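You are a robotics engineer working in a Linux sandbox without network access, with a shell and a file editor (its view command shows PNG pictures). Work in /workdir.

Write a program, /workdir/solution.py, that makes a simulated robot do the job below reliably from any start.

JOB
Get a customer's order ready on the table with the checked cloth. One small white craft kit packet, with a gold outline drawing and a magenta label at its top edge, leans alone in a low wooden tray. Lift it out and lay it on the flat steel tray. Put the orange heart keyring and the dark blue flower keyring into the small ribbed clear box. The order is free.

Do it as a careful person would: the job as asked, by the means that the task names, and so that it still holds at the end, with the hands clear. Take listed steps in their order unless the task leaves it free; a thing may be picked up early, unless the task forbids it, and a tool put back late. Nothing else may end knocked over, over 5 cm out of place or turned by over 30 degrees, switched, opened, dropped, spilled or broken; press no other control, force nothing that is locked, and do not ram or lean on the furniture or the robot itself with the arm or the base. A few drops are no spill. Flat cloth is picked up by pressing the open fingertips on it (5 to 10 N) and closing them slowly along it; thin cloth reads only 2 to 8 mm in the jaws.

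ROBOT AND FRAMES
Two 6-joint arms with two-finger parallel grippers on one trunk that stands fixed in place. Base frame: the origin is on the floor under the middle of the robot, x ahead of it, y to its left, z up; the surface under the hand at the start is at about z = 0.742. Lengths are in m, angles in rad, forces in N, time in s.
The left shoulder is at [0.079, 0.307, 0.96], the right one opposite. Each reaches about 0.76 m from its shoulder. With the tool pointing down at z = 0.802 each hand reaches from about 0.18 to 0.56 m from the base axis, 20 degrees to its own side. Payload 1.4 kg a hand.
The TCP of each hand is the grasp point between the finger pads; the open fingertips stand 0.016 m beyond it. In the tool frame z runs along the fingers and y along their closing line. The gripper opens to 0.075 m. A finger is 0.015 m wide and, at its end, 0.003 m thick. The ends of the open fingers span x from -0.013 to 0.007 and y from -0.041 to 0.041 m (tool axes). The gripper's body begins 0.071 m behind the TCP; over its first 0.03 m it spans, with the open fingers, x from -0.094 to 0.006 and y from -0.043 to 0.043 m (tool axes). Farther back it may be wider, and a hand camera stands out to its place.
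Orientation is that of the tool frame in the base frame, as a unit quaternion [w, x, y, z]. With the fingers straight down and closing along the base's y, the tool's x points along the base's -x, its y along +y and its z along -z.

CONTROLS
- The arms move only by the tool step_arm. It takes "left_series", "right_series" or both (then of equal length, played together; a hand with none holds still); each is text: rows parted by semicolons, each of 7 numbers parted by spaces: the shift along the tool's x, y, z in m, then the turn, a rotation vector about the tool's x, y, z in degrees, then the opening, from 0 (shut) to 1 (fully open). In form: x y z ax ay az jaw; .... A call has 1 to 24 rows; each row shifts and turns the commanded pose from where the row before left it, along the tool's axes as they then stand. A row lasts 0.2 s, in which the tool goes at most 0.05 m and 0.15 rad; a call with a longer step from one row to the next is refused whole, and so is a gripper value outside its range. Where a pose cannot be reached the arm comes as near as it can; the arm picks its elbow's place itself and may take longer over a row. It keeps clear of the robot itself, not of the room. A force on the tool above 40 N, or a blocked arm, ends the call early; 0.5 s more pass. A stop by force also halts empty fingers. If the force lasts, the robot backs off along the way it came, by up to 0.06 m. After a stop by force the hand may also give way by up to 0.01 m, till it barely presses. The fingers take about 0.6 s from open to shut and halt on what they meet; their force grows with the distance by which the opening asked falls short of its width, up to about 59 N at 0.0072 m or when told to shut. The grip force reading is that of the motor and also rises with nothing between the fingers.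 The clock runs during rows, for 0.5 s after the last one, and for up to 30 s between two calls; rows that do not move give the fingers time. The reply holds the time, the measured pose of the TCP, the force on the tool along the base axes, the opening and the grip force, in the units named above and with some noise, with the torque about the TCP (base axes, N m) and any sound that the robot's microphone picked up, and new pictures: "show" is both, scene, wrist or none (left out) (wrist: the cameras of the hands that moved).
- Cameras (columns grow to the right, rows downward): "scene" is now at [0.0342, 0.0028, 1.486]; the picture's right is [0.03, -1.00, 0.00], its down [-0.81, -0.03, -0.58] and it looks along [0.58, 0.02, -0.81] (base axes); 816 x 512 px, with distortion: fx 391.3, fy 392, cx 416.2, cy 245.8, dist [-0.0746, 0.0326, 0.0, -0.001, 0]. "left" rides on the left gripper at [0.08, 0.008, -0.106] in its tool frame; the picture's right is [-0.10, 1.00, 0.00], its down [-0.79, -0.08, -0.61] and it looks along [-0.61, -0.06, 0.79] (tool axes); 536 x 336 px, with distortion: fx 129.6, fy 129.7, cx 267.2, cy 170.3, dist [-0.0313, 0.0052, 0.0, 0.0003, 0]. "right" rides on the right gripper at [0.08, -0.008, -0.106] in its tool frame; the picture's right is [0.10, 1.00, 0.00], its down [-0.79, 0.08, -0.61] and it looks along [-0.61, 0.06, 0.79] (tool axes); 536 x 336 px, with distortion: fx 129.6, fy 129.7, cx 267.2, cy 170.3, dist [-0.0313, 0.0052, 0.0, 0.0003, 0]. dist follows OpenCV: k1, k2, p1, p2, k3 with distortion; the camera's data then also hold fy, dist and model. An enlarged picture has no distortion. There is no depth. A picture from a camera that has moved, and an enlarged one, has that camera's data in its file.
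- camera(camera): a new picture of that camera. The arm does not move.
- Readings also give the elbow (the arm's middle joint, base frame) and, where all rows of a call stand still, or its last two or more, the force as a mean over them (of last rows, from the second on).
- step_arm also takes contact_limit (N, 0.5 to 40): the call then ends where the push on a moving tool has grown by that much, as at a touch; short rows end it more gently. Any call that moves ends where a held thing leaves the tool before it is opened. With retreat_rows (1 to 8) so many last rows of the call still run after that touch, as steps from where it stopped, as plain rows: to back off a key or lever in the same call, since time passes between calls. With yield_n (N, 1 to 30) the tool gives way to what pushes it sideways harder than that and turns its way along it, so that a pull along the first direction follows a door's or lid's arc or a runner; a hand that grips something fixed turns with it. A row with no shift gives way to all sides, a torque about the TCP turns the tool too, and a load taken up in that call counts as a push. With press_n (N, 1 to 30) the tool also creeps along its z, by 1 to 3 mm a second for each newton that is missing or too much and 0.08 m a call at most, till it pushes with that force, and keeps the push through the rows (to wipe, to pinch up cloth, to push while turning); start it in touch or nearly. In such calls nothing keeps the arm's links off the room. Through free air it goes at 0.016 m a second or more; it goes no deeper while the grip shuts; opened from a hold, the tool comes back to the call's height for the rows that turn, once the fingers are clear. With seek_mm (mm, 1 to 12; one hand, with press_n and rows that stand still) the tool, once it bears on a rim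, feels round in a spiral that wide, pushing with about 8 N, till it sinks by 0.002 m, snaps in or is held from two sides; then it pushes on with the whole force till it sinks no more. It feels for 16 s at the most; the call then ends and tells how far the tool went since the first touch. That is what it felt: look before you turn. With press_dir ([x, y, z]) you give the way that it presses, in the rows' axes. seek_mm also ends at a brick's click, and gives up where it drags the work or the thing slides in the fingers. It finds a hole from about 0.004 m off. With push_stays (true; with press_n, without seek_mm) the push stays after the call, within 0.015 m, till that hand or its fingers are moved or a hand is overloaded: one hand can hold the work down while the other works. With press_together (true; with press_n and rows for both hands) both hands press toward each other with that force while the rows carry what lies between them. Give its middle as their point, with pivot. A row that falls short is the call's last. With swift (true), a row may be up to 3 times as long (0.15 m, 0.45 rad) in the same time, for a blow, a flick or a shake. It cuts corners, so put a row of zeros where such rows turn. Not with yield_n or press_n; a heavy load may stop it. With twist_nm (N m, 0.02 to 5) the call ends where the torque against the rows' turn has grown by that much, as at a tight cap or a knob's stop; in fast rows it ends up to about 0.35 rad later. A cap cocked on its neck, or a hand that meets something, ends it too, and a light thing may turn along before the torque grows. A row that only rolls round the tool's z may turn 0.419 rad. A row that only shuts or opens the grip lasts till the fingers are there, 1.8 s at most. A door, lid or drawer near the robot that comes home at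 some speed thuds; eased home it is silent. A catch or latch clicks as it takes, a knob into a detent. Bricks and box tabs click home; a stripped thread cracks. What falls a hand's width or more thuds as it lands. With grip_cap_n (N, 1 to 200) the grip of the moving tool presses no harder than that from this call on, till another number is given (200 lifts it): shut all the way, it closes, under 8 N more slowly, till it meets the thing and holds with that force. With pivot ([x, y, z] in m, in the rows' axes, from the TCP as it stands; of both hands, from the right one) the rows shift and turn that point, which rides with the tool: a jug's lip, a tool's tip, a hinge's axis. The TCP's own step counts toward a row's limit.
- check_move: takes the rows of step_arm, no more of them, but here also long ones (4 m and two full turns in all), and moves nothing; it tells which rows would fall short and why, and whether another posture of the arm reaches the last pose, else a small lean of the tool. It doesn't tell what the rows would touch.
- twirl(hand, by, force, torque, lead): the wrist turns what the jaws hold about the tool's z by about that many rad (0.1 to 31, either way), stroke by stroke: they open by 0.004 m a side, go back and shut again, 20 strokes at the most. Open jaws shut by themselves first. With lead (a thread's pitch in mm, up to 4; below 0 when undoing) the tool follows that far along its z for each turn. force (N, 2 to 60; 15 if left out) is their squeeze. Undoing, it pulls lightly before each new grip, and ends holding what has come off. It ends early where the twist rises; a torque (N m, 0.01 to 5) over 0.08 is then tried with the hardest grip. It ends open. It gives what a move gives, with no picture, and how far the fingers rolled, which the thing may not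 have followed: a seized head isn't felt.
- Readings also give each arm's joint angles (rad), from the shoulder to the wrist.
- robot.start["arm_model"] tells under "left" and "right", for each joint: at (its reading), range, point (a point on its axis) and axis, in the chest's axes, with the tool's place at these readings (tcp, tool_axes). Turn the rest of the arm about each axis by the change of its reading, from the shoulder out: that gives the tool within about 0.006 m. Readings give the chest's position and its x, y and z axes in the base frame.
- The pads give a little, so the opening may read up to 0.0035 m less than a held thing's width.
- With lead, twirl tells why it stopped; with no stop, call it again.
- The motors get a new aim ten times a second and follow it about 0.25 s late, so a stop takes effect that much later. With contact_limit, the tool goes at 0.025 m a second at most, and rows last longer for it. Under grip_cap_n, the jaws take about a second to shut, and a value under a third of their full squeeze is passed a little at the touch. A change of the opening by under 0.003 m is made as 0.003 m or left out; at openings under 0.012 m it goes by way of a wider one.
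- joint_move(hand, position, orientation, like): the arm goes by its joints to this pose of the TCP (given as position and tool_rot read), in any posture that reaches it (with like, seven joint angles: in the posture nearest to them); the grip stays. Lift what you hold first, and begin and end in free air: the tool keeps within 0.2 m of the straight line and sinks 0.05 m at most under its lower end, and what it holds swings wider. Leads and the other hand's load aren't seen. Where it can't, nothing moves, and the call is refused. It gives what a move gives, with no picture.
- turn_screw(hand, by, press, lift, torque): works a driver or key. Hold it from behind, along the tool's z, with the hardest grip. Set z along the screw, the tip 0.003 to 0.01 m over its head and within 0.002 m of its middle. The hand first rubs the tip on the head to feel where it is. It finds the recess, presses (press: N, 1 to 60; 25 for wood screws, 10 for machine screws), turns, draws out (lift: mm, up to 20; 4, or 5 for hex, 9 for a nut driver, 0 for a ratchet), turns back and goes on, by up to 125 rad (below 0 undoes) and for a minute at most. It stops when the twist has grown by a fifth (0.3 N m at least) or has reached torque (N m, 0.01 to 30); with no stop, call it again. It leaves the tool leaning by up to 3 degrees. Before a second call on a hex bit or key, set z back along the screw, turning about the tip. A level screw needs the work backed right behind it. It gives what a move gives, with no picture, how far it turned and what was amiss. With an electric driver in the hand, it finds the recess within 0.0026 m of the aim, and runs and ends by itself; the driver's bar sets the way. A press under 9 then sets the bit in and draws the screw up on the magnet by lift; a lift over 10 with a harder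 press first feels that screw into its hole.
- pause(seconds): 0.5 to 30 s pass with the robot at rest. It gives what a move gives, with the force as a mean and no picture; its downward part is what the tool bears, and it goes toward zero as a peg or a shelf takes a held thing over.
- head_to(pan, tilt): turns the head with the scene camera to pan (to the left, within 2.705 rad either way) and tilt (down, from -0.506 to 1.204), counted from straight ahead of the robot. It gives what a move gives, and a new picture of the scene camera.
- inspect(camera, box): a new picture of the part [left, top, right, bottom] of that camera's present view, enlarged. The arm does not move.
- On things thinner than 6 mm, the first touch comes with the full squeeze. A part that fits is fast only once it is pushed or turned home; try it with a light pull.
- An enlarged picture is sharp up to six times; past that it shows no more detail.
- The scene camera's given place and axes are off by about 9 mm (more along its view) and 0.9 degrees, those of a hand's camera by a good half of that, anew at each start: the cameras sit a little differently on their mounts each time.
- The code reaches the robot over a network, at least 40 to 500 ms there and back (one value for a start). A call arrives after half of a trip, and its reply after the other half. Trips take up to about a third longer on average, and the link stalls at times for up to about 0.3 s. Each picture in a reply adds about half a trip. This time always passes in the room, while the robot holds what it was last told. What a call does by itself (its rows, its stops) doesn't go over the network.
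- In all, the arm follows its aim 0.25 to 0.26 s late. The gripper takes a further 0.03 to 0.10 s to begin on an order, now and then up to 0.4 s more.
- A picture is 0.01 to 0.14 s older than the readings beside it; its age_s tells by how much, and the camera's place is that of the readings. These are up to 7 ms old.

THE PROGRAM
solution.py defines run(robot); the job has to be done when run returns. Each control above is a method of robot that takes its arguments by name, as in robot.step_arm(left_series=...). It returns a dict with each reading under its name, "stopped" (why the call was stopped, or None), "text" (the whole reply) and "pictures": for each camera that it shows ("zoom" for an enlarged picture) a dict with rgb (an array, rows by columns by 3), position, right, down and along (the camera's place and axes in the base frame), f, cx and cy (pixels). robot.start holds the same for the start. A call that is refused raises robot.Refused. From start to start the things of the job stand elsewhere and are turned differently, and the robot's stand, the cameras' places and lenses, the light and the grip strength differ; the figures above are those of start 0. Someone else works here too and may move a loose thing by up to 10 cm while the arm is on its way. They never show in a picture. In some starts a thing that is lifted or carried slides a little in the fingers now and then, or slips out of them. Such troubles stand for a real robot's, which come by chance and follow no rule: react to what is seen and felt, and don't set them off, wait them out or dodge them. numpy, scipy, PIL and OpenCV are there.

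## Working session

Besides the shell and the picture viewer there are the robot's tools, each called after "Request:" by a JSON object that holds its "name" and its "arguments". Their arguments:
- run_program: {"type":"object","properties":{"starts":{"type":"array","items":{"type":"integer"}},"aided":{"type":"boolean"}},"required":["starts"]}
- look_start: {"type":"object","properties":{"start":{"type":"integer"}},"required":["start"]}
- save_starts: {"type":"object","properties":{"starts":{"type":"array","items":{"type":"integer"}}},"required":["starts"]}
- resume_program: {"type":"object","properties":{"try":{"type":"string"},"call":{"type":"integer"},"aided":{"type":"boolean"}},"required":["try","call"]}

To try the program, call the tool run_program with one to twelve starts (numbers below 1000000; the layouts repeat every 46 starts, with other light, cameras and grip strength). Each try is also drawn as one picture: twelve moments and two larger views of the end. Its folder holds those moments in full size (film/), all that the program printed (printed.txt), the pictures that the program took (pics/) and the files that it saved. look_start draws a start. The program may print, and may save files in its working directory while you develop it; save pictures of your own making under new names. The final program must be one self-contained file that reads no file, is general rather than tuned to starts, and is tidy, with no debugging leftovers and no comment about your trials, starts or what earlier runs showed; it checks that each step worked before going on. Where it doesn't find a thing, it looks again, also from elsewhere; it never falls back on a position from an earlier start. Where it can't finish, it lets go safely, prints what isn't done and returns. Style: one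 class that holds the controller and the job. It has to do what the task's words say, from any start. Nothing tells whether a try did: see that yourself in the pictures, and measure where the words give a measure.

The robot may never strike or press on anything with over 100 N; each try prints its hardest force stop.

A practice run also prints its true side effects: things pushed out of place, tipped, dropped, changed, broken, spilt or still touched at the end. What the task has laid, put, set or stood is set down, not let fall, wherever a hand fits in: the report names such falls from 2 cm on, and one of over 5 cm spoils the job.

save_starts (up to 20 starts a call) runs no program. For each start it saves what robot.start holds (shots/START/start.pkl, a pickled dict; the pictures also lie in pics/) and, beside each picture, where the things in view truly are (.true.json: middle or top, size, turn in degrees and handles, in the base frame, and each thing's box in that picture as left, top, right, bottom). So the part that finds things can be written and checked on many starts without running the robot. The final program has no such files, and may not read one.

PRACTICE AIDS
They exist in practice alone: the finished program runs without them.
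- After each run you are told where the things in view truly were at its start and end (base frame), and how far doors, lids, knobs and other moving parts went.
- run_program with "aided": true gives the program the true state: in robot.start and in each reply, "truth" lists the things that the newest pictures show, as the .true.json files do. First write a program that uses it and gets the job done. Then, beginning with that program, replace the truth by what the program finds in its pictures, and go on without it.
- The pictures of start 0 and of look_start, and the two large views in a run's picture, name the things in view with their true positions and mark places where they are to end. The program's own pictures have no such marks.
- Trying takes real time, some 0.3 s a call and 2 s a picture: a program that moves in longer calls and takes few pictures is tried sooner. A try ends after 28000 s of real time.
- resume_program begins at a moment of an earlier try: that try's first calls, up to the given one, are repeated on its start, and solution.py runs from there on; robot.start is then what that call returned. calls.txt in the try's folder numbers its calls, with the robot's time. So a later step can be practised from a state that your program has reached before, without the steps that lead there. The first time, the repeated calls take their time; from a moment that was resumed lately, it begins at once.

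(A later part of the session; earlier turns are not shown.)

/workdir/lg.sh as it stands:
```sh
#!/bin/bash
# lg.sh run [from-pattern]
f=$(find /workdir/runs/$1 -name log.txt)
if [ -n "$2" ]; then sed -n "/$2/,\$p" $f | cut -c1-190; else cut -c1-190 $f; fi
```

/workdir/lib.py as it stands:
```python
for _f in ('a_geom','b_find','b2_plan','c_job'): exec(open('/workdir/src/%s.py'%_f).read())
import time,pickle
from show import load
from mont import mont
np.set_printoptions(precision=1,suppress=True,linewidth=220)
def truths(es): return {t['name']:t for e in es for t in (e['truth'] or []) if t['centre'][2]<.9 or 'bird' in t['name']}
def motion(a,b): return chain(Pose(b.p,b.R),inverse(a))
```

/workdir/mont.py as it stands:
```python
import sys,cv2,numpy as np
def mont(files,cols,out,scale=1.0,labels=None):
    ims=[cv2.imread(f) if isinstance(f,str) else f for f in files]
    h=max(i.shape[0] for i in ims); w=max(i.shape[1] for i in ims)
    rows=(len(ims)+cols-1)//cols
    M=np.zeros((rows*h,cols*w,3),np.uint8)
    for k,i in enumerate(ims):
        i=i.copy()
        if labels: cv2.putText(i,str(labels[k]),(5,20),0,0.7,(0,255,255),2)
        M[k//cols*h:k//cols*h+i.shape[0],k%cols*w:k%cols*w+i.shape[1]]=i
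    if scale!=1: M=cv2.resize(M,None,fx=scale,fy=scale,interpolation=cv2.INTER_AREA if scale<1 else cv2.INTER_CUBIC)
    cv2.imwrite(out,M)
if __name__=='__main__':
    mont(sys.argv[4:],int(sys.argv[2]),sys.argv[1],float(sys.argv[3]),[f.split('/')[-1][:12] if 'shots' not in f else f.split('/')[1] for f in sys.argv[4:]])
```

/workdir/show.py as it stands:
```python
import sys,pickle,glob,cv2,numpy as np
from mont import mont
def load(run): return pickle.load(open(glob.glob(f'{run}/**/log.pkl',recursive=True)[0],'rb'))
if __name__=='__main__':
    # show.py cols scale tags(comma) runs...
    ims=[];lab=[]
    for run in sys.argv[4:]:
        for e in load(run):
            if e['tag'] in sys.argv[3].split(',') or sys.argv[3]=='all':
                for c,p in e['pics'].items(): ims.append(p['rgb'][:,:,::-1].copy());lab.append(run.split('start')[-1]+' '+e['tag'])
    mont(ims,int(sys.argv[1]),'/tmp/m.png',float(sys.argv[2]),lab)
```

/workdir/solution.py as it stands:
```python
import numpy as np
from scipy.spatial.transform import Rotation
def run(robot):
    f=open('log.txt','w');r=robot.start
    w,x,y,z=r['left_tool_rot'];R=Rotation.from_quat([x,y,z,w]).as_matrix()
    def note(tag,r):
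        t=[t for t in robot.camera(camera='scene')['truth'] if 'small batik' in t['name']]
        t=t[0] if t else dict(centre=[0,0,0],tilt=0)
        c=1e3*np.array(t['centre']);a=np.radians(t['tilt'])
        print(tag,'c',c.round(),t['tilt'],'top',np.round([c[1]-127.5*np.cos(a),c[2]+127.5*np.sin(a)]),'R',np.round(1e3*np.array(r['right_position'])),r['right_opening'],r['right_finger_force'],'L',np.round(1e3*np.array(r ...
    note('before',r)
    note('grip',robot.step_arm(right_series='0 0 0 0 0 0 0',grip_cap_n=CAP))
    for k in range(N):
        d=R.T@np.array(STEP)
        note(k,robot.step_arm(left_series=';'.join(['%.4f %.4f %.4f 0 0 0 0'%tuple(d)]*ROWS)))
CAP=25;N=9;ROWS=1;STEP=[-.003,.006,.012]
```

```bash
cd /workdir && ./lg.sh 012_start6 | sed -n '/^4[6-9] .*pick_charm/,/^59 /p' | sed 's/<pick_charm//; s/  */ /g' | cut -c1-130; echo; ./lg.sh 012_start2 | sed -n '/^6[3-9] .*grip<pick/,/^73 /p' | sed 's/  */ /g' | cut -c1-110; python3 - <<'EOF'
from lib import *
ims=[];lab=[]
L=load('runs/012_start6');E=[e for e in L if e['tag']=='pick_charm' and 'zoom' in e['pics']];ims.append(E[1]['pics']['zoom']['rgb'][:,:,::-1].copy());lab.append('6')
L=load('runs/012_start2');E=[e for e in L if e['tag']=='look_into' and 'zoom' in e['pics']];ims.append(E[2]['pics']['zoom']['rgb'][:,:,::-1].copy());lab.append('2')
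L=load('runs/012_start7');E=[e for e in L if e['tag']=='pick_charm' and 'zoom' in e['pics']];ims.append(E[-2]['pics']['zoom']['rgb'][:,:,::-1].copy());lab.append('7')
mont(ims,3,'/tmp/m.png',.8,lab)
EOF
```

```text
47 85s follow<travel r [ 543.4 -167.5 829.8] F [-7. -2. 0.] open 49.9 0N 
 fit_errors n11 dq [ 0.3 0.1 -0.5 -4. 1.2 1.7] base [-9.6 -2.7 2. ] cam [-0.9 -0.1 0.1] [-9.9 -3.5 16.4] res [1.7 3.6 1.2] last [-
 find_charm flower[ 552.3 -168.3 18.3]
50 87s follow<settle r [ 548.7 -165.5 770.7] F [-1. 0. 1.] open 49.9 0N 
51 88s follow<settle r [ 541.8 -169. 767.7] F [-10. -2. 0.] open 49.9 0N 
52 89s follow<settle r [ 549.1 -168.2 772.9] F [-3. 0. -1.] open 49.9 0N 
53 90s follow<settle r [ 549.6 -168.6 777.4] F [ 1. 2. -0.] open 49.9 0N 
 settled [ 3.2 -0.2 4.3] [ 0.2 -0.7 -0.3] q [14. 65. 50. 56. 92. 13.]
54 91s follow<settle r [ 546.7 -168.4 763.6] F [8. 3. 5.] open 49.9 0N 
55 92s follow<settle r [ 546.6 -168.5 762.9] F [ 2. -1. 6.] open 49.9 0N 
56 93s follow<settle r [ 547. -167.6 763.1] F [-4. -1. 9.] open 49.9 0N 
57 94s follow<settle r [ 547. -167.6 763.1] F [-2. -1. 9.] open 49.9 0N 
 settled [0.6 0.7 6. ] [ 0.2 -0.1 0.3] q [15. 66. 51. 55. 92. 12.]
58 97s grip<stow r [ 550.3 -164. 765. ] F [-2. -0. 7.] open 0.0 15N 
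59 98s grip<stow r [ 550.6 -180.9 765.8] F [-4. -4. 9.] open 50.6 0N 

66 115s grip<pick_charm<stow r [ 559.9 -132.4 759.7] F [3. 1. 1.] open 31.5 16N 
67 116s follow<rise<drop_charm r [ 558.3 -131.5 832. ] F [-2. -0. -2.] open 31.5 16N 
68 119s follow<travel<drop_charm r [ 531.2 -285.4 829.9] F [ 8. 0. -1.] open 31.5 17N 
 fit_errors n13 dq [ 0.2 0.1 -0.2 -1.6 1.5 3.3] base [-9.9 -5.3 2. ] cam [-0.2 -0.4 0.1] [ 3.5 0.5 -6.6] res [
 find_box [ 535. -288. -32.1]
71 121s follow<settle<drop_charm r [ 534. -288.5 822.8] F [-0. 1. 2.] open 31.5 16N 
 settled [-0.5 -0.8 1.3] [-0.1 -0.1 0. ] q [ 3. 45. 79. 40. 101. 30.]
72 123s follow<drop_charm<stow r [ 530.9 -287. 770.3] F [ 3. -1. -0.] open 11.0 0N stopped in row 5 (right han
73 124s grip<holding<stow r [ 530.9 -288.6 770.3] F [0. 1. 1.] open 0.0 10N 
```

View /tmp/m.png

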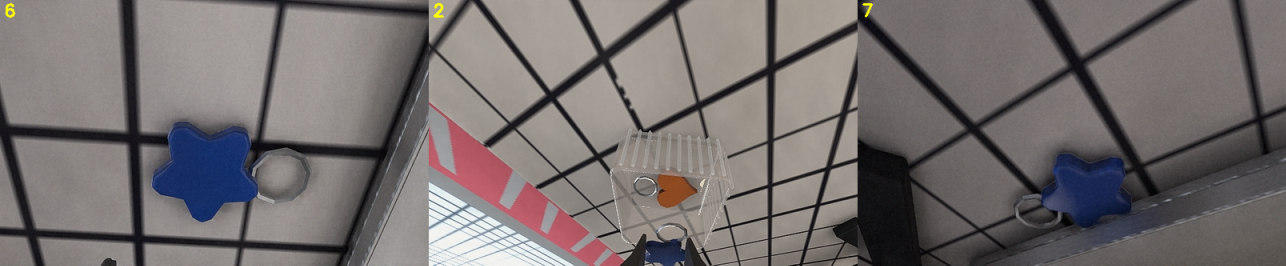

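```bash
cd /workdir; ls; ls runs; cat build.sh; wc -l src/*.py dev/*.py; cat src/a_geom.py
```

```text
ak.py
build.sh
dev
ed.py
g1.py
g10.py
g11.py
g12.py
g13.py
g14.py
g2.py
g3.py
g4.py
g5.py
g6.py
g7.py
g8.py
g9.py
kin.py
lg.sh
lib.py
mont.py
pics
runs
shots
show.py
sm.py
solution.py
src
start0
t1.py
t10.py
t2.py
t3.py
t4.py
t5.py
t6.py
t7.py
t8.py
t9.py
tab.py
003_start0
004_start0
004_start1
004_start13
004_start2
004_start22
004_start7
005_start0
006_start0
006_start3
006_start7
007_start0
007_start13
008_start3
009_start0
010_start0
011_start1
011_start13
011_start15
011_start22
011_start4
011_start7
012_start13
012_start2
012_start3
012_start4
012_start5
012_start6
012_start7
012_start8
013_start8
014_start8
#!/bin/bash
# build.sh final | build.sh MODE
cd /workdir
cat src/a_geom.py src/b_find.py src/b2_plan.py src/c_job.py > solution.py
if [ "$1" != final ]; then cat dev/hook.py >> solution.py; echo "MODE = '$1'" >> solution.py; fi
python3 -c "import solution"
  316 src/a_geom.py
   81 src/b2_plan.py
  233 src/b_find.py
  436 src/c_job.py
   95 dev/base.py
   21 dev/exp1.py
   28 dev/exp2.py
   34 dev/exp3.py
   18 dev/exp4.py
   58 dev/hook.py
   15 dev/res.py
   83 dev/vis.py
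 1418 total
"""Gets an order ready: the leaning packet onto the steel tray, two keyrings into the clear box.

The checked cloth is the measuring grid: its lines give the true pose of every camera, and with
that the true pose of the right hand. Things are found in the pictures before every step.
"""
from collections import namedtuple

import cv2
import numpy as np
from scipy import ndimage
from scipy.optimize import least_squares
from scipy.spatial.transform import Rotation

TABLE = 0.742                      # height of the cloth
CHECK = 0.0461                     # spacing of its lines
TRAY = (0.150, 0.100, 0.018)       # half length, half width, height
BOX = (0.0425, 0.0425, 0.050)
PACKET = (0.100, 0.1275, 0.007)    # half width, half length, thickness
TIP = 0.016                        # fingertips beyond the TCP
SPAN = 0.075                       # widest opening
DROP = 0.012                       # height over the table at which a keyring is let go in the box
JOINTS = [0, 1, 3, 4, 5, 6]        # the joints that move
SLACK = np.array([0.003, 0.010, 0.006, 0.004, 0.004, 0.004])   # by how much each trails its command
UP = np.array([0.0, 0.0, 1.0])

Pose = namedtuple("Pose", "p R")
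View = namedtuple("View", "rgb p R K dist")
Arm = namedtuple("Arm", "at limits points axes tool")


# ---------------------------------------------------------------- geometry

def rot(vector):
    return Rotation.from_rotvec(vector).as_matrix()


def rotvec(matrix):
    return Rotation.from_matrix(matrix).as_rotvec()


def spin(angle):
    return rot(angle * UP)


def norm(vector):
    return float(np.linalg.norm(vector))


def wrap(value, period):
    return (value + period / 2) % period - period / 2


def chain(a, b):
    """Pose b, given in the frame of a, in the frame that a is given in."""
    return Pose(a.p + a.R @ b.p, a.R @ b.R)


def inverse(a):
    return Pose(-a.R.T @ a.p, a.R.T)


def placed(pose, points):
    """Points, given in the frame of the pose, in the frame that the pose is given in."""
    return pose.p + np.asarray(points) @ pose.R.T


def shifted(pose, shift):
    return Pose(pose.p + shift, pose.R)


def blend(a, b, part):
    return Pose(a.p + part * (b.p - a.p), a.R @ rot(part * rotvec(a.R.T @ b.R)))


def pointing_down(yaw, lean):
    """Tool axes with the fingers down and their tips leaning out towards the heading yaw."""
    return spin(yaw) @ rot([0, -lean, 0]) @ np.diag([-1.0, 1.0, -1.0])


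def grid_search(score, start, spans, steps):
    """The best of score(rows of parameters) on a grid about start, and its score."""
    axes = [s + np.arange(-round(w / d), round(w / d) + 1) * d for s, w, d in zip(start, spans, steps)]
    grid = np.stack(np.meshgrid(*axes, indexing="ij"), -1).reshape(-1, len(axes))
    values = np.concatenate([score(part) for part in np.array_split(grid, 1 + len(grid) // 200)])
    return grid[values >= values.max() - 1e-9].mean(0), values.max()


# ---------------------------------------------------------------- kinematics

def arm_of(start, hand):
    model, chest = start["arm_model"][hand], np.array(start["chest position"])
    axes = np.array(model["axis"])[JOINTS]
    tool = Pose(chest + model["tcp"], Rotation.from_matrix(np.array(model["tool_axes"]).T).as_matrix())
    return Arm(np.array(model["at"])[JOINTS], np.array(model["range"])[JOINTS],
               chest + np.array(model["point"])[JOINTS], axes / np.linalg.norm(axes, axis=1)[:, None], tool)


def forward(arm, q):
    """The tool's pose at the joint angles q, and the Jacobian there."""
    R, t, points, axes = np.eye(3), np.zeros(3), [], []
    for point, axis, turn in zip(arm.points, arm.axes, rot(arm.axes * (q - arm.at)[:, None])):
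        points.append(R @ point + t)
        axes.append(R @ axis)
        t, R = t + R @ (point - turn @ point), R @ turn
    pose = chain(Pose(t, R), arm.tool)
    return pose, np.r_[np.cross(axes, pose.p - np.array(points)).T, np.array(axes).T]


def solve(arm, goal, q):
    """Joint angles near q that reach the goal, their limits aside; None if it is too far."""
    weight = np.array([1, 1, 1, 0.2, 0.2, 0.2])
    for _ in range(40):
        pose, jacobian = forward(arm, q)
        error = weight * np.r_[goal.p - pose.p, rotvec(goal.R @ pose.R.T)]
        if norm(error) < 2e-5:
            return q
        J = weight[:, None] * jacobian
        step = J.T @ np.linalg.solve(J @ J.T + 1e-5 * np.eye(6), error)
        q = q + step * min(1, 0.4 / np.abs(step).max())
    return None


def posture(arm, goal):
    """The joint angles for the goal that are farthest from their limits; None if it is too far."""
    middle = arm.limits.mean(1)
    found = [solve(arm, goal, np.array([0, 0.6, 1.6, 0.3, 1.57, roll])) for roll in (0, -1.6, 1.6)]
    return max((q if q is None else middle + wrap(q - middle, 2 * np.pi) for q in found), key=lambda q: leeway(arm, q))


def leeway(arm, q):
    """The least angle left to a joint's limit or to a nearly straight elbow."""
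    if q is None:
        return -np.inf
    return min((q - arm.limits[:, 0]).min(), (arm.limits[:, 1] - q).min(), q[2] - 0.55)


def true_tool(arm, errors, q):
    """The tool's true pose at the joint readings q.

    The errors are six offsets of the readings, the shift of the base against the cloth's grid,
    and the turn and shift of the hand's camera on its mount.
    """
    return shifted(forward(arm, q + errors[:6])[0], errors[6:9])


def true_camera(arm, errors, q, mount):
    return chain(true_tool(arm, errors, q), Pose(mount.p + errors[12:], rot(errors[9:12]) @ mount.R))


def fit_errors(arm, mount, sightings, errors=None):
    """The errors that explain where the cloth showed the camera to be, at some joint readings.

    The cloth repeats itself, so a first fit goes by turns and heights alone; that tells the square.
    """
    spread = np.repeat([0.05, 0.01, 0.004, 0.01, 0.006], [6, 2, 1, 3, 3])

    def misses(x, weights):
        rows = []
        for q, seen in sightings:
            camera = true_camera(arm, x, q, mount)
            rows.append(np.r_[1000 * wrap(seen.p - camera.p, CHECK * np.array([1, 1, 9])),
                              170 * rotvec(seen.R @ camera.R.T)])
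        return np.r_[(weights * np.array(rows)).ravel(), x / spread]

    weights = np.ones((len(sightings), 6))
    if errors is None:
        errors = least_squares(misses, np.zeros(15), args=(weights * [0, 0, 1, 1, 1, 1],), loss="soft_l1").x
        off = misses(errors, weights)[:-15].reshape(-1, 6)[:, :2] / 1000
        errors[6:8] = np.angle(np.exp(2j * np.pi * off / CHECK).sum(0)) * CHECK / (2 * np.pi)
    else:
        weights[-1] = 3
    return least_squares(misses, errors, args=(weights,), loss="soft_l1").x


# ---------------------------------------------------------------- cameras

def view_of(picture):
    R = Rotation.from_matrix(np.c_[picture["right"], picture["down"], picture["along"]]).as_matrix()
    K = np.array([[picture["f"], 0, picture["cx"]], [0, picture.get("fy", picture["f"]), picture["cy"]], [0, 0, 1.0]])
    return View(picture["rgb"], np.array(picture["position"], float), R, K,
                np.array(picture.get("dist", np.zeros(5)), float))


def carried(view, motion):
    """The view with its camera moved by a rigid motion of the base frame."""
    return view._replace(**chain(motion, view)._asdict())


def project(view, points):
    local = (np.asarray(points, float) - view.p) @ view.R
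    depth = np.maximum(local[..., 2], 1e-4)
    x, y = local[..., 0] / depth, local[..., 1] / depth
    k1, k2, p1, p2, _ = view.dist
    r2 = np.minimum(x * x + y * y, 9)
    gain = 1 + k1 * r2 + k2 * r2 * r2
    u = x * gain + 2 * p1 * x * y + p2 * (r2 + 2 * x * x)
    v = y * gain + 2 * p2 * x * y + p1 * (r2 + 2 * y * y)
    return np.stack([u * view.K[0, 0] + view.K[0, 2], v * view.K[1, 1] + view.K[1, 2]], -1)


def rays(view, pixels):
    flat = cv2.undistortPoints(np.asarray(pixels, float).reshape(-1, 1, 2), view.K, view.dist)[:, 0]
    return np.c_[flat, np.ones(len(flat))] @ view.R.T


def at_height(origin, directions, z):
    return origin + directions * (z - origin[2]) / np.minimum(directions[..., 2:], -1e-6)


def sample(view, points):
    """The colours at a 2-D array of points in space, and which of them are in the picture."""
    pixels = np.clip(project(view, points), -1e4, 1e4).astype(np.float32)
    inside = ((pixels > 1) & (pixels < np.array(view.rgb.shape[1::-1]) - 2)).all(-1)
    colours = cv2.remap(view.rgb.astype(np.float32), pixels, None, cv2.INTER_LINEAR, borderMode=cv2.BORDER_REPLICATE)
    return colours, inside


def patch(centre, half, z, step=0.001):
    """A level square of points, rows along x and columns along y."""
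    ticks = np.arange(-half, half + step / 2, step)
    x, y = np.meshgrid(centre[0] + ticks, centre[1] + ticks, indexing="ij")
    return np.stack([x, y, np.full(x.shape, z)], -1)


def hue_mask(rgb, low, high, saturation):
    hsv = cv2.cvtColor(np.asarray(rgb, np.float32) / 255, cv2.COLOR_RGB2HSV)
    return (hsv[..., 0] > low) & (hsv[..., 0] < high) & (hsv[..., 1] > saturation) & (hsv[..., 2] > 0.07)


# ---------------------------------------------------------------- the cloth as a measuring grid

def cloth_strokes(view, centre, half):
    """Short straight pieces of the cloth's lines: the axis each keeps constant, and its two ends."""
    points = patch(centre, half, TABLE)
    colours, usable = sample(view, points)
    soft = cv2.GaussianBlur(colours, (0, 0), 4)
    usable &= np.ptp(soft, axis=2) < 0.3 * (soft.max(2) + 5)
    usable = ndimage.minimum_filter(usable, 9)
    families, ends = [], []
    for axis in (0, 1):
        grey, where, ok = (np.moveaxis(a, axis, 0) for a in (colours.mean(2), points, usable))
        fine, wide = ndimage.gaussian_filter(grey, (1.0, 2.0)), ndimage.gaussian_filter(grey, (1.8, 2.0))
        dim, bright = np.sort([np.roll(fine, 7, 0), np.roll(fine, -7, 0)], axis=0)
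        line = ok & (wide < np.roll(wide, 1, 0)) & (wide <= np.roll(wide, -1, 0))
        line &= (fine < 0.8 * dim) & (dim > 0.7 * bright) & (dim > 18)
        line[:8] = line[-8:] = False
        i, j = np.nonzero(line)
        labels = cv2.connectedComponents(line.astype(np.uint8))[1][i, j]
        before, here, after = wide[i - 1, j], wide[i, j], wide[i + 1, j]
        found = where[i, j]
        found[:, axis] += 0.0005 * (before - after) / (before - 2 * here + after + 1e-9)
        for label in np.nonzero(np.bincount(labels) >= 18)[0]:
            run = found[labels == label]
            run = run[np.argsort(run[:, 1 - axis])][2:-2]
            for piece in np.array_split(run, max(1, len(run) // 30)):
                along = piece[:, 1 - axis] - piece[:, 1 - axis].mean()
                fit = np.polyfit(along, piece[:, axis], 1)
                if abs(fit[0]) < 0.4 and np.std(piece[:, axis] - np.polyval(fit, along)) < 0.0006:
                    piece[:, axis] = np.polyval(fit, along)
                    families.append(axis)
                    ends.append(piece[[0, -1]])
    return np.array(families, int), np.array(ends).reshape(-1, 2, 3)


def squared_up(families, directions):
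    """The turn of the camera that sets the strokes along the base's axes, and which strokes agree."""
    units = directions / np.linalg.norm(directions, axis=2, keepdims=True)
    normals = np.cross(units[:, 0], units[:, 1])
    length = np.linalg.norm(normals, axis=1)
    weight, turn = np.sqrt(length / np.median(length)), np.zeros(3)

    def slant(x):
        return (normals @ rot(x).T)[np.arange(len(families)), 1 - families] / length

    for scale in (0.06, 0.02, 0.008):
        turn = least_squares(lambda x: np.r_[weight * slant(x), 0.02 * x], turn, loss="cauchy", f_scale=scale).x
    return rot(turn), np.abs(slant(turn)) < 0.03


def register(view, centre, half, phase=None, pivot=None):
    """The view with its camera where the cloth shows it to be, and the phase of the cloth's lines.

    A wrongly turned camera is taken to have turned about the pivot. None if too little cloth shows.
    """
    for _ in range(2):
        families, ends = cloth_strokes(view, centre, half)
        if np.bincount(families, minlength=2).min() < 6:
            return None
        turn, agree = squared_up(families, ends - view.p)
        families, ends = families[agree], ends[agree]
        if np.bincount(families, minlength=2).min() < 6:
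            return None
        directions, index = (ends - view.p) @ turn.T, np.arange(len(families))
        p = view.p.copy() if pivot is None else pivot + turn @ (view.p - pivot)
        weight = 1 / np.maximum((directions ** 2).sum(2) / (p[2] - TABLE), 0.15)
        weight /= weight.max()

        def across(origin, towards):
            return at_height(origin, towards, TABLE)[index, :, families]

        heights = p[2] + np.arange(-0.03, 0.0301, 0.0005)
        waves = np.array([(weight * np.exp(2j * np.pi * across(np.r_[p[:2], z], directions) / CHECK)).sum(1)
                          for z in heights]) @ np.eye(2)[families]
        best = np.abs(waves).sum(1).argmax()
        seen = np.angle(waves[best]) * CHECK / (2 * np.pi)
        phase = seen if phase is None else phase
        p = np.r_[p[:2] - wrap(seen - phase, CHECK), heights[best]]

        def misses(x):
            off = across(p + x[3:], directions @ rot(x[:3]).T) - phase[families][:, None]
            return (1000 * weight * wrap(off, CHECK)).ravel()

        fit = least_squares(misses, np.zeros(6), loss="cauchy", f_scale=0.4, x_scale=[1, 1, 1, 0.2, 0.2, 0.2])
        view, pivot = view._replace(p=p + fit.x[3:], R=rot(fit.x[:3]) @ turn @ view.R), None
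    return (view, phase) if np.mean(np.abs(fit.fun / weight.ravel()) < 1.5) > 0.8 else None
```

```bash
cd /workdir; cat src/b_find.py
```

```text
# ---------------------------------------------------------------- the tray and the box

def line_depths(view, phase, centre, half):
    """Points on the cloth's lines and how bright each is beside its borders: 0 black, 1 not there."""
    points, ratios = [], []
    for axis in (0, 1):
        lines = np.arange(np.ceil((centre[axis] - half - phase[axis]) / CHECK),
                          (centre[axis] + half - phase[axis]) / CHECK) * CHECK + phase[axis]
        along = centre[1 - axis] + np.arange(-half, half, 0.0015)
        along = along[np.abs(wrap(along - phase[1 - axis], CHECK)) > 0.003]
        spots = np.full((len(lines) * len(along), 1, 3), TABLE)
        spots[:, 0, axis], spots[:, 0, 1 - axis] = np.repeat(lines, len(along)), np.tile(along, len(lines))
        across = np.array([-6, -5, -1, -0.5, 0, 0.5, 1, 5, 6])[:, None] * np.eye(3)[axis] / 1000
        colours, inside = sample(view, spots + across)
        grey = colours.mean(2)
        border = np.minimum(grey[:, :2].mean(1), grey[:, -2:].mean(1))
        points.append(spots[inside.all(1), 0])
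        ratios.append(((grey[:, 2:-2].min(1) + 1) / (border + 1))[inside.all(1)])
    return np.concatenate(points), np.concatenate(ratios)


def outside(places, size, camera, points):
    """How far the sight lines to points on the table pass outside a block at each (x, y, yaw)."""
    half_ray = (camera - points)[:, :2] * size[2] / (camera[2] - TABLE) / 2
    cos, sin = np.cos(places[:, 2:]), np.sin(places[:, 2:])
    dx, dy = points[:, 0] + half_ray[:, 0] - places[:, :1], points[:, 1] + half_ray[:, 1] - places[:, 1:2]
    x, y = cos * dx + sin * dy, cos * dy - sin * dx
    rx, ry = cos * half_ray[:, 0] + sin * half_ray[:, 1], cos * half_ray[:, 1] - sin * half_ray[:, 0]
    sideways = (np.abs(x * ry - y * rx) - size[0] * np.abs(ry) - size[1] * np.abs(rx)) / (np.hypot(rx, ry) + 1e-9)
    return np.maximum(np.maximum(np.abs(x) - size[0] - np.abs(rx), np.abs(y) - size[1] - np.abs(ry)), sideways)


def block_score(size, camera, points, within, around, band):
    """Scores places of a block by the marks of the points that it hides and of those next to it."""
    def score(places):
        gap = outside(places, size, camera, points)
        hidden = np.clip(0.5 - gap / 0.002, 0, 1)
        return hidden @ within + ((1 - hidden) * np.clip(1 - gap / band, 0, 1)) @ around
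    return score


def find_tray(view, phase, centre, reach):
    """The steel tray as (x, y, yaw): the block of its size at which the cloth's lines end."""
    points, ratios = line_depths(view, phase, centre, reach + 0.2)
    clear = 1.0 * (ratios < 0.5)
    spots, ones = points[ratios < 0.5], np.ones(int(clear.sum()))
    rough = block_score(TRAY, view.p, spots[::3], -ones[::3], ones[::3], 0.025)
    place, _ = grid_search(rough, [*centre[:2], 0], [reach, reach, 0.5], [0.008, 0.008, 0.1])
    fine = block_score(TRAY, view.p, spots, -ones, ones, 0.010)
    place, _ = grid_search(fine, place, [0.012, 0.012, 0.08], [0.002, 0.002, 0.01])
    gap = outside(place[None], TRAY, view.p, points)[0]
    bordered, crossed = clear[(gap > 0) & (gap < 0.012)], clear[gap < -0.012]
    return place if len(bordered) > 40 and bordered.mean() > 0.3 and crossed.mean() < 0.05 else None


def find_box(view, phase, centre, reach):
    """The clear box as (x, y, yaw): the block of its size through which the cloth's lines look pale."""
    points, ratios = line_depths(view, phase, centre, reach + 0.16)
    clear, pale = ratios < 0.5, (ratios >= 0.5) & (ratios < 0.93)
    within, around = np.select([clear, pale], [-2.0, 1.0], 0.2), 1.0 * clear
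    rough = block_score(BOX, view.p, points[::4], within[::4], around[::4], 0.02)
    place, _ = grid_search(rough, [*centre[:2], 0], [reach, reach, 0.6], [0.008, 0.008, 0.3])
    fine = block_score(BOX, view.p, points, within, around, 0.008)
    place, _ = grid_search(fine, place, [0.009, 0.009, 0.78], [0.003, 0.003, 0.098])
    place, _ = grid_search(fine, place, [0.004, 0.004, 0.1], [0.001, 0.001, 0.02])
    gap = outside(place[None], BOX, view.p, points)[0]
    hidden, beside = gap < -0.002, (gap > 0.002) & (gap < 0.015)
    if hidden.sum() < 60 or beside.sum() < 30:
        return None
    return place if clear[hidden].mean() < 0.1 and pale[hidden].mean() > 0.3 and clear[beside].mean() > 0.4 else None


# ---------------------------------------------------------------- the keyrings

Charm = namedtuple("Charm", "name hue saturations outline symmetry ring grips")
RING = 0.0105   # radius of a key ring
ROUND = np.linspace(0, 2 * np.pi, 120, endpoint=False)


def centred(outline):
    moments = cv2.moments(outline.astype(np.float32))
    return outline - np.array([moments["m10"], moments["m01"]]) / moments["m00"]


# Outlines lie about their centroids, with the ring on the x axis. A grip is the direction in which
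# the jaws close (degrees), how far to the left of the centroid they do, the width there and a rating.
HEART = Charm("orange heart keyring", (8, 34), (0.6, 0.48, 0.36),
              centred(0.001375 * np.c_[13 * np.cos(ROUND) - 5 * np.cos(2 * ROUND) - 2 * np.cos(3 * ROUND)
                                       - np.cos(4 * ROUND), 16 * np.sin(ROUND) ** 3]),
              1, 0.0275, [(90, -0.004, 0.043, 0.15), (48, 0, 0.038, 0), (132, 0, 0.038, 0)])
FLOWER = Charm("dark blue flower keyring", (205, 250), (0.45, 0.33, 0.22),
               (0.0172 + 0.0032 * np.cos(5 * (ROUND + np.pi / 2)))[:, None] * np.c_[np.cos(ROUND), np.sin(ROUND)],
               5, 0.027, [(72, 0.004, 0.031, 0.1), (108, -0.004, 0.031, 0.1), (144, 0.004, 0.031, 0),
                          (54, 0, 0.036, 0), (90, 0, 0.036, 0), (126, 0, 0.036, 0)])


def ring_contrast(view, charm, middle, yaw):
    """How plainly a wire ring shows where it would lie at this yaw."""
    angles = yaw + np.linspace(-2.1, 2.1, 40)[:, None]
    radii = RING + np.arange(-7, 8) * 0.0005
    circle = np.stack([radii * np.cos(angles), radii * np.sin(angles), 0 * radii * angles], -1)
    best = 0
    for nudge in np.arange(-3, 4) * 0.0008:
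        centre = np.r_[middle, TABLE + 0.003] + spin(yaw) @ [charm.ring, nudge, 0]
        grey = sample(view, centre + circle)[0].mean(2)
        bends = np.abs(grey[:, 4:-4] - (grey[:, :-8] + grey[:, 8:]) / 2).max(1) / (grey.mean(1) + 10)
        best = max(best, np.percentile(bends, 35))
    return best


def find_charm(view, charm, centre, half):
    """A keyring that lies flat, as (x, y, yaw of its ring); None unless nearly all of its outline shows."""
    area = 1e6 * cv2.contourArea(charm.outline.astype(np.float32))
    points = patch(centre, half, TABLE + 0.004)
    colours, inside = sample(view, points)
    blobs = []
    for saturation in charm.saturations:
        labels = ndimage.label(ndimage.binary_opening(hue_mask(colours, *charm.hue, saturation) & inside))[0]
        blobs += [labels == k for k, size in enumerate(np.bincount(labels.ravel())) if 0.75 * area < size < 1.7 * area]
    best, place = 0.72, None
    for blob in blobs:
        pixel = np.array(ndimage.center_of_mass(blob))
        for yaw in np.arange(0, 2 * np.pi / charm.symmetry, 0.04):
            shape = np.zeros(blob.shape, np.uint8)
            corners = (pixel + 1040 * charm.outline @ spin(yaw)[:2, :2].T)[:, ::-1]
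            cv2.fillPoly(shape, [np.round(16 * corners).astype(np.int32)], 1, shift=4)
            overlap = np.count_nonzero(shape & blob) / np.count_nonzero(shape | blob)
            if overlap > best:
                best, place = overlap, np.r_[points[blob].mean(0)[:2], yaw]
    if place is not None:
        yaws = place[2] + np.arange(charm.symmetry) * 2 * np.pi / charm.symmetry
        place[2] = max(yaws, key=lambda yaw: ring_contrast(view, charm, place[:2], yaw))
    return place


def squares_off(views, places):
    """By how many squares of the cloth the views must be shifted to show the keyrings at their places."""
    votes = []
    for view in views:
        for charm in (HEART, FLOWER):
            seen = find_charm(view, charm, places[charm.name], 0.08) if charm.name in places else None
            if seen is not None and norm(wrap((places[charm.name] - seen)[:2], CHECK)) < 0.008:
                votes.append((places[charm.name] - seen)[:2] / CHECK)
    return np.round(np.median(votes, axis=0)) if votes else np.zeros(2)


def shows_in_box(view, charm, box):
    """Whether a good part of the keyring's colour shows on the floor of the box."""
    points = patch((0, 0), BOX[0] - 0.004, TABLE + 0.01) @ spin(box[2]).T + np.r_[box[:2], 0]
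    colours, inside = sample(view, points)
    return np.count_nonzero(hue_mask(colours, *charm.hue, charm.saturations[-1]) & inside) > 300


# ---------------------------------------------------------------- the packet
# Its frame lies in the middle of its face: x across it, y down from the top edge, z out of the face.

LABEL = np.array([[0.0335, -0.1275, 0], [0.1186, -0.1275, 0], [0.1186, -0.072, 0], [0.0335, -0.072, 0]])
BORDER = np.array([[-0.0667, -0.0717, 0], [0.0667, -0.0717, 0], [0.0667, 0.0879, 0], [-0.0667, 0.0879, 0]])


def side_points(corners, count):
    """Points along the sides of a quadrangle, and the outward direction at each."""
    sides = np.roll(corners, -1, 0) - corners
    points = corners[:, None] + np.linspace(0.06, 0.94, count)[:, None] * sides[:, None]
    outward = np.cross(sides, UP) / np.linalg.norm(sides, axis=1)[:, None]
    return points.reshape(-1, 3), np.repeat(outward, count, 0)


def track_packet(view, pose, ties=None):
    """Draws a guess of the packet's pose onto its label and gold border; also the share of each found.

    ties(pose) gives further misses, in mm, from what the packet is known to rest on.
    """
    (label, label_out), (border, border_out) = side_points(LABEL, 12), side_points(BORDER, 28)
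    points, outward = np.r_[label, border], np.r_[label_out, border_out]
    on_label = np.arange(len(points)) < len(label)
    for width in (0.012, 0.006, 0.003, 0.002):
        here, beside, ahead = (project(view, placed(pose, points + 0.001 * way))
                               for way in (0, outward, np.cross(outward, UP)))
        along, across = ahead - here, beside - here
        scale = np.abs(along[:, 0] * across[:, 1] - along[:, 1] * across[:, 0]) / np.linalg.norm(along, axis=1)
        stretch = np.clip(0.8 * view.K[0, 0] * 0.001 / norm(pose.p - view.p) / (scale + 1e-9), 1, 4)
        offsets = stretch[:, None] * np.arange(-width - 0.002, width + 0.0021, 0.00025)
        local = points[:, None] + offsets[..., None] * outward[:, None]
        colours, inside = sample(view, placed(pose, local))
        red, green, blue = np.moveaxis(ndimage.gaussian_filter1d(colours, 1.5, axis=1), 2, 0)
        total = red + green + blue + 20
        magenta, gold = (np.minimum(red, blue) - green) / total, (green - blue) / total
        edge = np.where(magenta[:, 4:-12] - magenta[:, 12:-4] > 0.04, magenta[:, 6:-10] - magenta[:, 10:-6], 0)
        ridge = gold[:, 8:-8] - np.maximum(gold[:, :-16], gold[:, 16:])
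        strength = np.where(on_label[:, None], edge, ridge) * inside.all(1)[:, None]
        found = strength.max(1) > 0.012
        if found.sum() < 20:
            return pose, 0.0, 0.0
        sight = (placed(pose, local[np.arange(len(points)), 8 + strength.argmax(1)]) - view.p)[found]

        def misses(x):
            R, p = rot(x[:3]) @ pose.R, pose.p + x[3:]
            origin, direction = (view.p - p) @ R, sight @ R
            on_face = origin - direction * origin[2] / direction[:, 2:]
            off = 1000 * ((on_face - points[found]) * outward[found]).sum(1) / stretch[found]
            limit = 150 * width
            return np.r_[limit * np.sign(off) * np.sqrt(np.log1p((off / limit) ** 2)), 3 * x[:3], 20 * x[3:],
                         ties(Pose(p, R)) if ties else []]

        fit = least_squares(misses, np.zeros(6), x_scale=[1, 1, 1, 0.1, 0.1, 0.1], max_nfev=30)
        pose = Pose(pose.p + fit.x[3:], rot(fit.x[:3]) @ pose.R)
    found[found] = np.abs(fit.fun[:found.sum()]) < 0.43
    return pose, found[on_label].mean(), found[~on_label].mean()


def label_outlines(view):
    """Convex outlines of the largest magenta areas in the picture."""
    mask = hue_mask(cv2.GaussianBlur(view.rgb, (0, 0), 1), 295, 343, 0.42).astype(np.uint8)
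    contours = cv2.findContours(mask, cv2.RETR_EXTERNAL, cv2.CHAIN_APPROX_NONE)[0]
    hulls = sorted((cv2.convexHull(c) for c in contours), key=cv2.contourArea, reverse=True)
    return [hull for hull in hulls[:6] if cv2.contourArea(hull) > 60]


def find_packet(view, guesses=(), ties=None):
    """The packet's pose, from the guesses and from every way that a magenta area can be its label."""
    guesses = list(guesses)
    for hull in label_outlines(view)[:3]:
        corners = cv2.approxPolyDP(hull, 0.03 * cv2.arcLength(hull, True), True)[::-1, 0].astype(float)
        for turn in range(4 if len(corners) == 4 else 0):
            _, turns, shifts, errors = cv2.solvePnPGeneric(LABEL, np.roll(corners, turn, 0), view.K, view.dist,
                                                           flags=cv2.SOLVEPNP_IPPE)
            guesses += [chain(view, Pose(t.ravel(), rot(r.ravel()))) for r, t in zip(turns, shifts)]
    facing = [g for g in guesses if g.R[:, 2] @ (view.p - g.p) > 0 and TABLE - 0.1 < g.p[2] < TABLE + 0.4]
    fits = [fit for fit in (track_packet(view, g, ties) for g in facing)
            if fit[1] > 0.4 and fit[2] > (0.2 if ties else 0.4)]
    return track_packet(view, max(fits, key=lambda fit: fit[1] + 2 * fit[2])[0], ties)[0] if fits else None
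```

```bash
cd /workdir; cat src/b2_plan.py; cat dev/hook.py; cat sm.py lg.sh lib.py
```

```text
# ---------------------------------------------------------------- room for the hand

LEANS = np.radians([2, 12, 22, 32, 40])


def hand_points(opening):
    """Points on the outside of a gripper, in its tool frame."""
    depth = np.linspace(0, 0.072, 13)
    back = np.interp(depth, [0, 0.02, 0.04, 0.06, 0.072], [-0.005, -0.023, -0.041, -0.064, -0.094])
    thick = np.interp(depth, [0, 0.02, 0.04, 0.06, 0.072], [0.003, 0.007, 0.012, 0.019, 0.024])
    fingers = [[x, side * (opening / 2 + t), TIP - d] for d, b, t in zip(depth, back, thick)
               for x in np.linspace(0.007, b, 4) for side in (1, -1)]
    rail = [[x, y, -0.063] for x in np.linspace(-0.094, 0.007, 5) for y in np.linspace(-0.05, 0.05, 5)]
    camera = [[0.085 + x, y, -0.115 + z] for x in (-0.018, 0.018) for y in (-0.026, 0.026) for z in (-0.018, 0.018)]
    return np.array(fingers + rail + camera)


def lying(place, z=TABLE):
    """The pose of a thing that lies at (x, y, yaw)."""
    return Pose(np.r_[place[:2], z], spin(place[2]))


def gap_to(place, size, points):
    """The least distance of the points from a block that stands on the table; below 0 inside it."""
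    excess = np.abs(placed(inverse(lying(place)), points)) - size
    return (np.linalg.norm(np.maximum(excess, 0), axis=1) + np.minimum(excess.max(1), 0)).min()


def ease_merit(ease):
    """Rates the leeway of the joints: none is bad, and more than 0.15 rad is no better."""
    return 5 * min(ease, 0.15) + 40 * min(ease - 0.02, 0)


def charm_points(charm):
    """The outline of a keyring with its ring, in its own frame."""
    ring = [charm.ring, 0] + RING * np.c_[np.cos(ROUND), np.sin(ROUND)]
    flat = np.r_[charm.outline[::5], ring[::15]]
    return np.c_[flat, np.full(len(flat), 0.0035)]


def pinches(charm):
    """Ways to take a keyring off the table: the tool's pose in its frame, its width there, a rating."""
    for closing, aside, width, rating in charm.grips:
        middle = spin(np.radians(closing)) @ [0, aside, 0]
        for heading in np.radians([closing - 90, closing + 90]):
            for lean in LEANS:
                R = pointing_down(heading, lean)
                ahead, behind = min(0.0045 / np.tan(lean), 0.012 * np.cos(lean)), 0.0045 * np.tan(lean)
                corner = middle + spin(heading) @ [(behind - ahead) / 2, 0, 0]
                yield hung(corner, [0.007, 0, TIP], R), width, rating - 3 * (lean - 0.25) ** 2


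def drops(box, load, opening):
    """Ways to hold a load (points in the tool frame) low in the box: the tool's pose, and the room left."""
    points = np.r_[load, hand_points(opening)]
    for heading in box[2] + np.arange(4) * np.pi / 2:
        for lean in LEANS:
            R = pointing_down(heading, lean)
            local = points @ (spin(-box[2]) @ R).T
            bottom = local[:, 2].min()
            inside = local[local[:, 2] - bottom < BOX[2] - DROP + 0.004, :2]
            middle = (inside.max(0) + inside.min(0)) / 2
            position = placed(lying(box), np.r_[-middle, DROP - bottom])
            yield Pose(position, R), BOX[0] - 0.002 - np.ptp(inside, axis=0).max() / 2


def packet_axes(heading, slope):
    """The packet's axes when it runs from its top edge towards the heading, downhill by the slope."""
    return spin(heading - np.pi / 2) @ rot([-slope, 0, 0])


def packet_angles(pose):
    """The heading and the slope of a packet."""
    x, y, z = pose.R[:, 1]
    return np.arctan2(y, x), -np.arcsin(z)


def hung(point, local, R):
    """The pose with the axes R whose own point local lies at the given point."""
    return Pose(point - R @ local, R)


# ======== dev hook
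import pickle, sys, traceback
np.set_printoptions(precision=1, suppress=True, linewidth=220)
_LOG = []
def print(*a):
    with open('log.txt', 'a') as f: f.write(' '.join(str(x) for x in a) + '\n')
def _where():
    f, names = sys._getframe(2), []
    while f:
        if f.f_code.co_name in vars(Order) and f.f_code.co_name not in ('call', 'fulfil', 'play', 'enlarged'): names.append(f.f_code.co_name)
        f = f.f_back
    return names
_call = Order.call
def _logged(self, control, **kw):
    r = _call(self, control, **kw); names = _where(); self.count = getattr(self, 'count', 0) + 1
    if control == 'step_arm':
        h = 'left' if 'left_series' in kw else 'right'; P = self.tool(h)
        print(self.count, '%.0fs' % r['time_s'], '<'.join(names[:3]), h[0], 1e3 * P.p, 'F', np.round(r[h + '_ft_force']), 'open %.1f %.0fN' % (1e3 * r[h + '_opening'], r[h + '_finger_force']), '',
              ' '.join(l for l in r['text'].split('\n') if not l.startswith(('time', 'left_', 'right_', 'chest', 'head', 'right joints', 'left joints', 'truth', 'stops so far')))[:200])
    if r.get('pictures'):
        _LOG.append(dict(tag=getattr(self, 'tag', None) or ([n for n in names if n not in ('scene_look', 'hand_look')] or ['?'])[0], n=self.count, r={k: v for k, v in self.reading.items() if k not in ('pictures', 'truth')}, pics=r['pictures'], truth=r.get('truth'),
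                         state=dict(errors={k: v.copy() for k, v in self.errors.items()}, phase=self.phase, tray=self.tray, correction=None if self.correction is None else tuple(self.correction))))
        self.truth = {**getattr(self, 'truth', {}), **{t['name']: t for t in r.get('truth') or [] if t['centre'][2] < .9 or 'small batik' in t['name']}}
    return r
Order.call = _logged
def _note(self, tag):
    self.tag = tag; P = self.tool('right')
    self.scene_look(P.p + .07 * P.R[:, 2], [.17, .17, .03]) if tag != 'end' else self.scene_look(lying(self.tray).p - [0, .04, 0], [.2, .38, .03]); self.tag = None
    t = self.truth.get('bird small batik kit')
    if t: print('   NOTE', tag, 1e3 * np.array(t['centre']), t['yaw'], t.get('tilt'))
Order.note = _note
def _wrap(name, show):
    old = globals()[name]
    def new(*a, **k):
        r = old(*a, **k); print('  ', name, 'None' if r is None else show(r, *a)); return r
    globals()[name] = new
_pl = lambda r, *a: np.r_[1e3 * r[:2], np.degrees(r[2])]
for _n in ('find_tray', 'find_box'): _wrap(_n, _pl)
_wrap('find_charm', lambda r, v, c, *a: c.name.split()[-2] + str(_pl(r)))
_wrap('squares_off', lambda r, *a: r)
_wrap('find_packet', lambda r, v, *a: '%s %s %s' % (1e3 * placed(r, [.009, 0, -.0035]), np.degrees(packet_angles(r)), np.round(100 * np.array(track_packet(v, r)[1:]))))
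def _fit(x, arm, mount, S, *a):
    res = np.array([1e3 * wrap(s.p - true_camera(arm, x, q, mount).p, CHECK) for q, s in S])
    return 'n%d dq %s base %s cam %s %s res %s last %s' % (len(S), np.degrees(x[:6]), 1e3 * x[6:9], np.degrees(x[9:12]), 1e3 * x[12:], np.abs(res).max(0), res[-1])
_wrap('fit_errors', _fit)
_settle = Order.settle
def _settled(self, hand, goal, *a, **k):
    _settle(self, hand, goal, *a, **k); P = self.tool(hand); print('   settled', 1e3 * (P.p - goal.p), np.degrees(rotvec(P.R @ goal.R.T)), 'q', np.round(np.degrees(self.joints(hand))))
Order.settle = _settled
_run = run
def run(robot):
    try: _run(robot)
    except Exception: print(traceback.format_exc())
    finally: pickle.dump(_LOG, open('log.pkl', 'wb'))

_wrap('shows_in_box', lambda r, *a: r)
# sm.py runs... : compact summary
import sys,glob,re
for run in sys.argv[1:]:
    f=glob.glob(f'{run}/**/log.txt',recursive=True)
    if not f: print(run,'no log');continue
    L=open(f[0]).read().split('\n');o=[]
    for l in L:
        if l.startswith(('Setback','Traceback','Not done')) or 'Error' in l: o.append('  '+l[:170])
        elif 'fit_errors n' in l and not any('fit_' in x for x in o): o.append('  '+re.sub(' +',' ',l))
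        elif re.search(r'find_(tray|box|packet) None',l): o.append(l)
        elif re.match(r'\d+ \d+s',l) and re.search(r'N +\S',l): o.append('  '+re.sub(' +',' ',l)[:230])
        elif 'NOTE end' in l or 'NOTE footed' in l: o.append(l)
    print(run);print('\n'.join(o))
#!/bin/bash
# lg.sh run [from-pattern]
f=$(find /workdir/runs/$1 -name log.txt)
if [ -n "$2" ]; then sed -n "/$2/,\$p" $f | cut -c1-190; else cut -c1-190 $f; fi
for _f in ('a_geom','b_find','b2_plan','c_job'): exec(open('/workdir/src/%s.py'%_f).read())
import time,pickle
from show import load
from mont import mont
np.set_printoptions(precision=1,suppress=True,linewidth=220)
def truths(es): return {t['name']:t for e in es for t in (e['truth'] or []) if t['centre'][2]<.9 or 'bird' in t['name']}
def motion(a,b): return chain(Pose(b.p,b.R),inverse(a))
```

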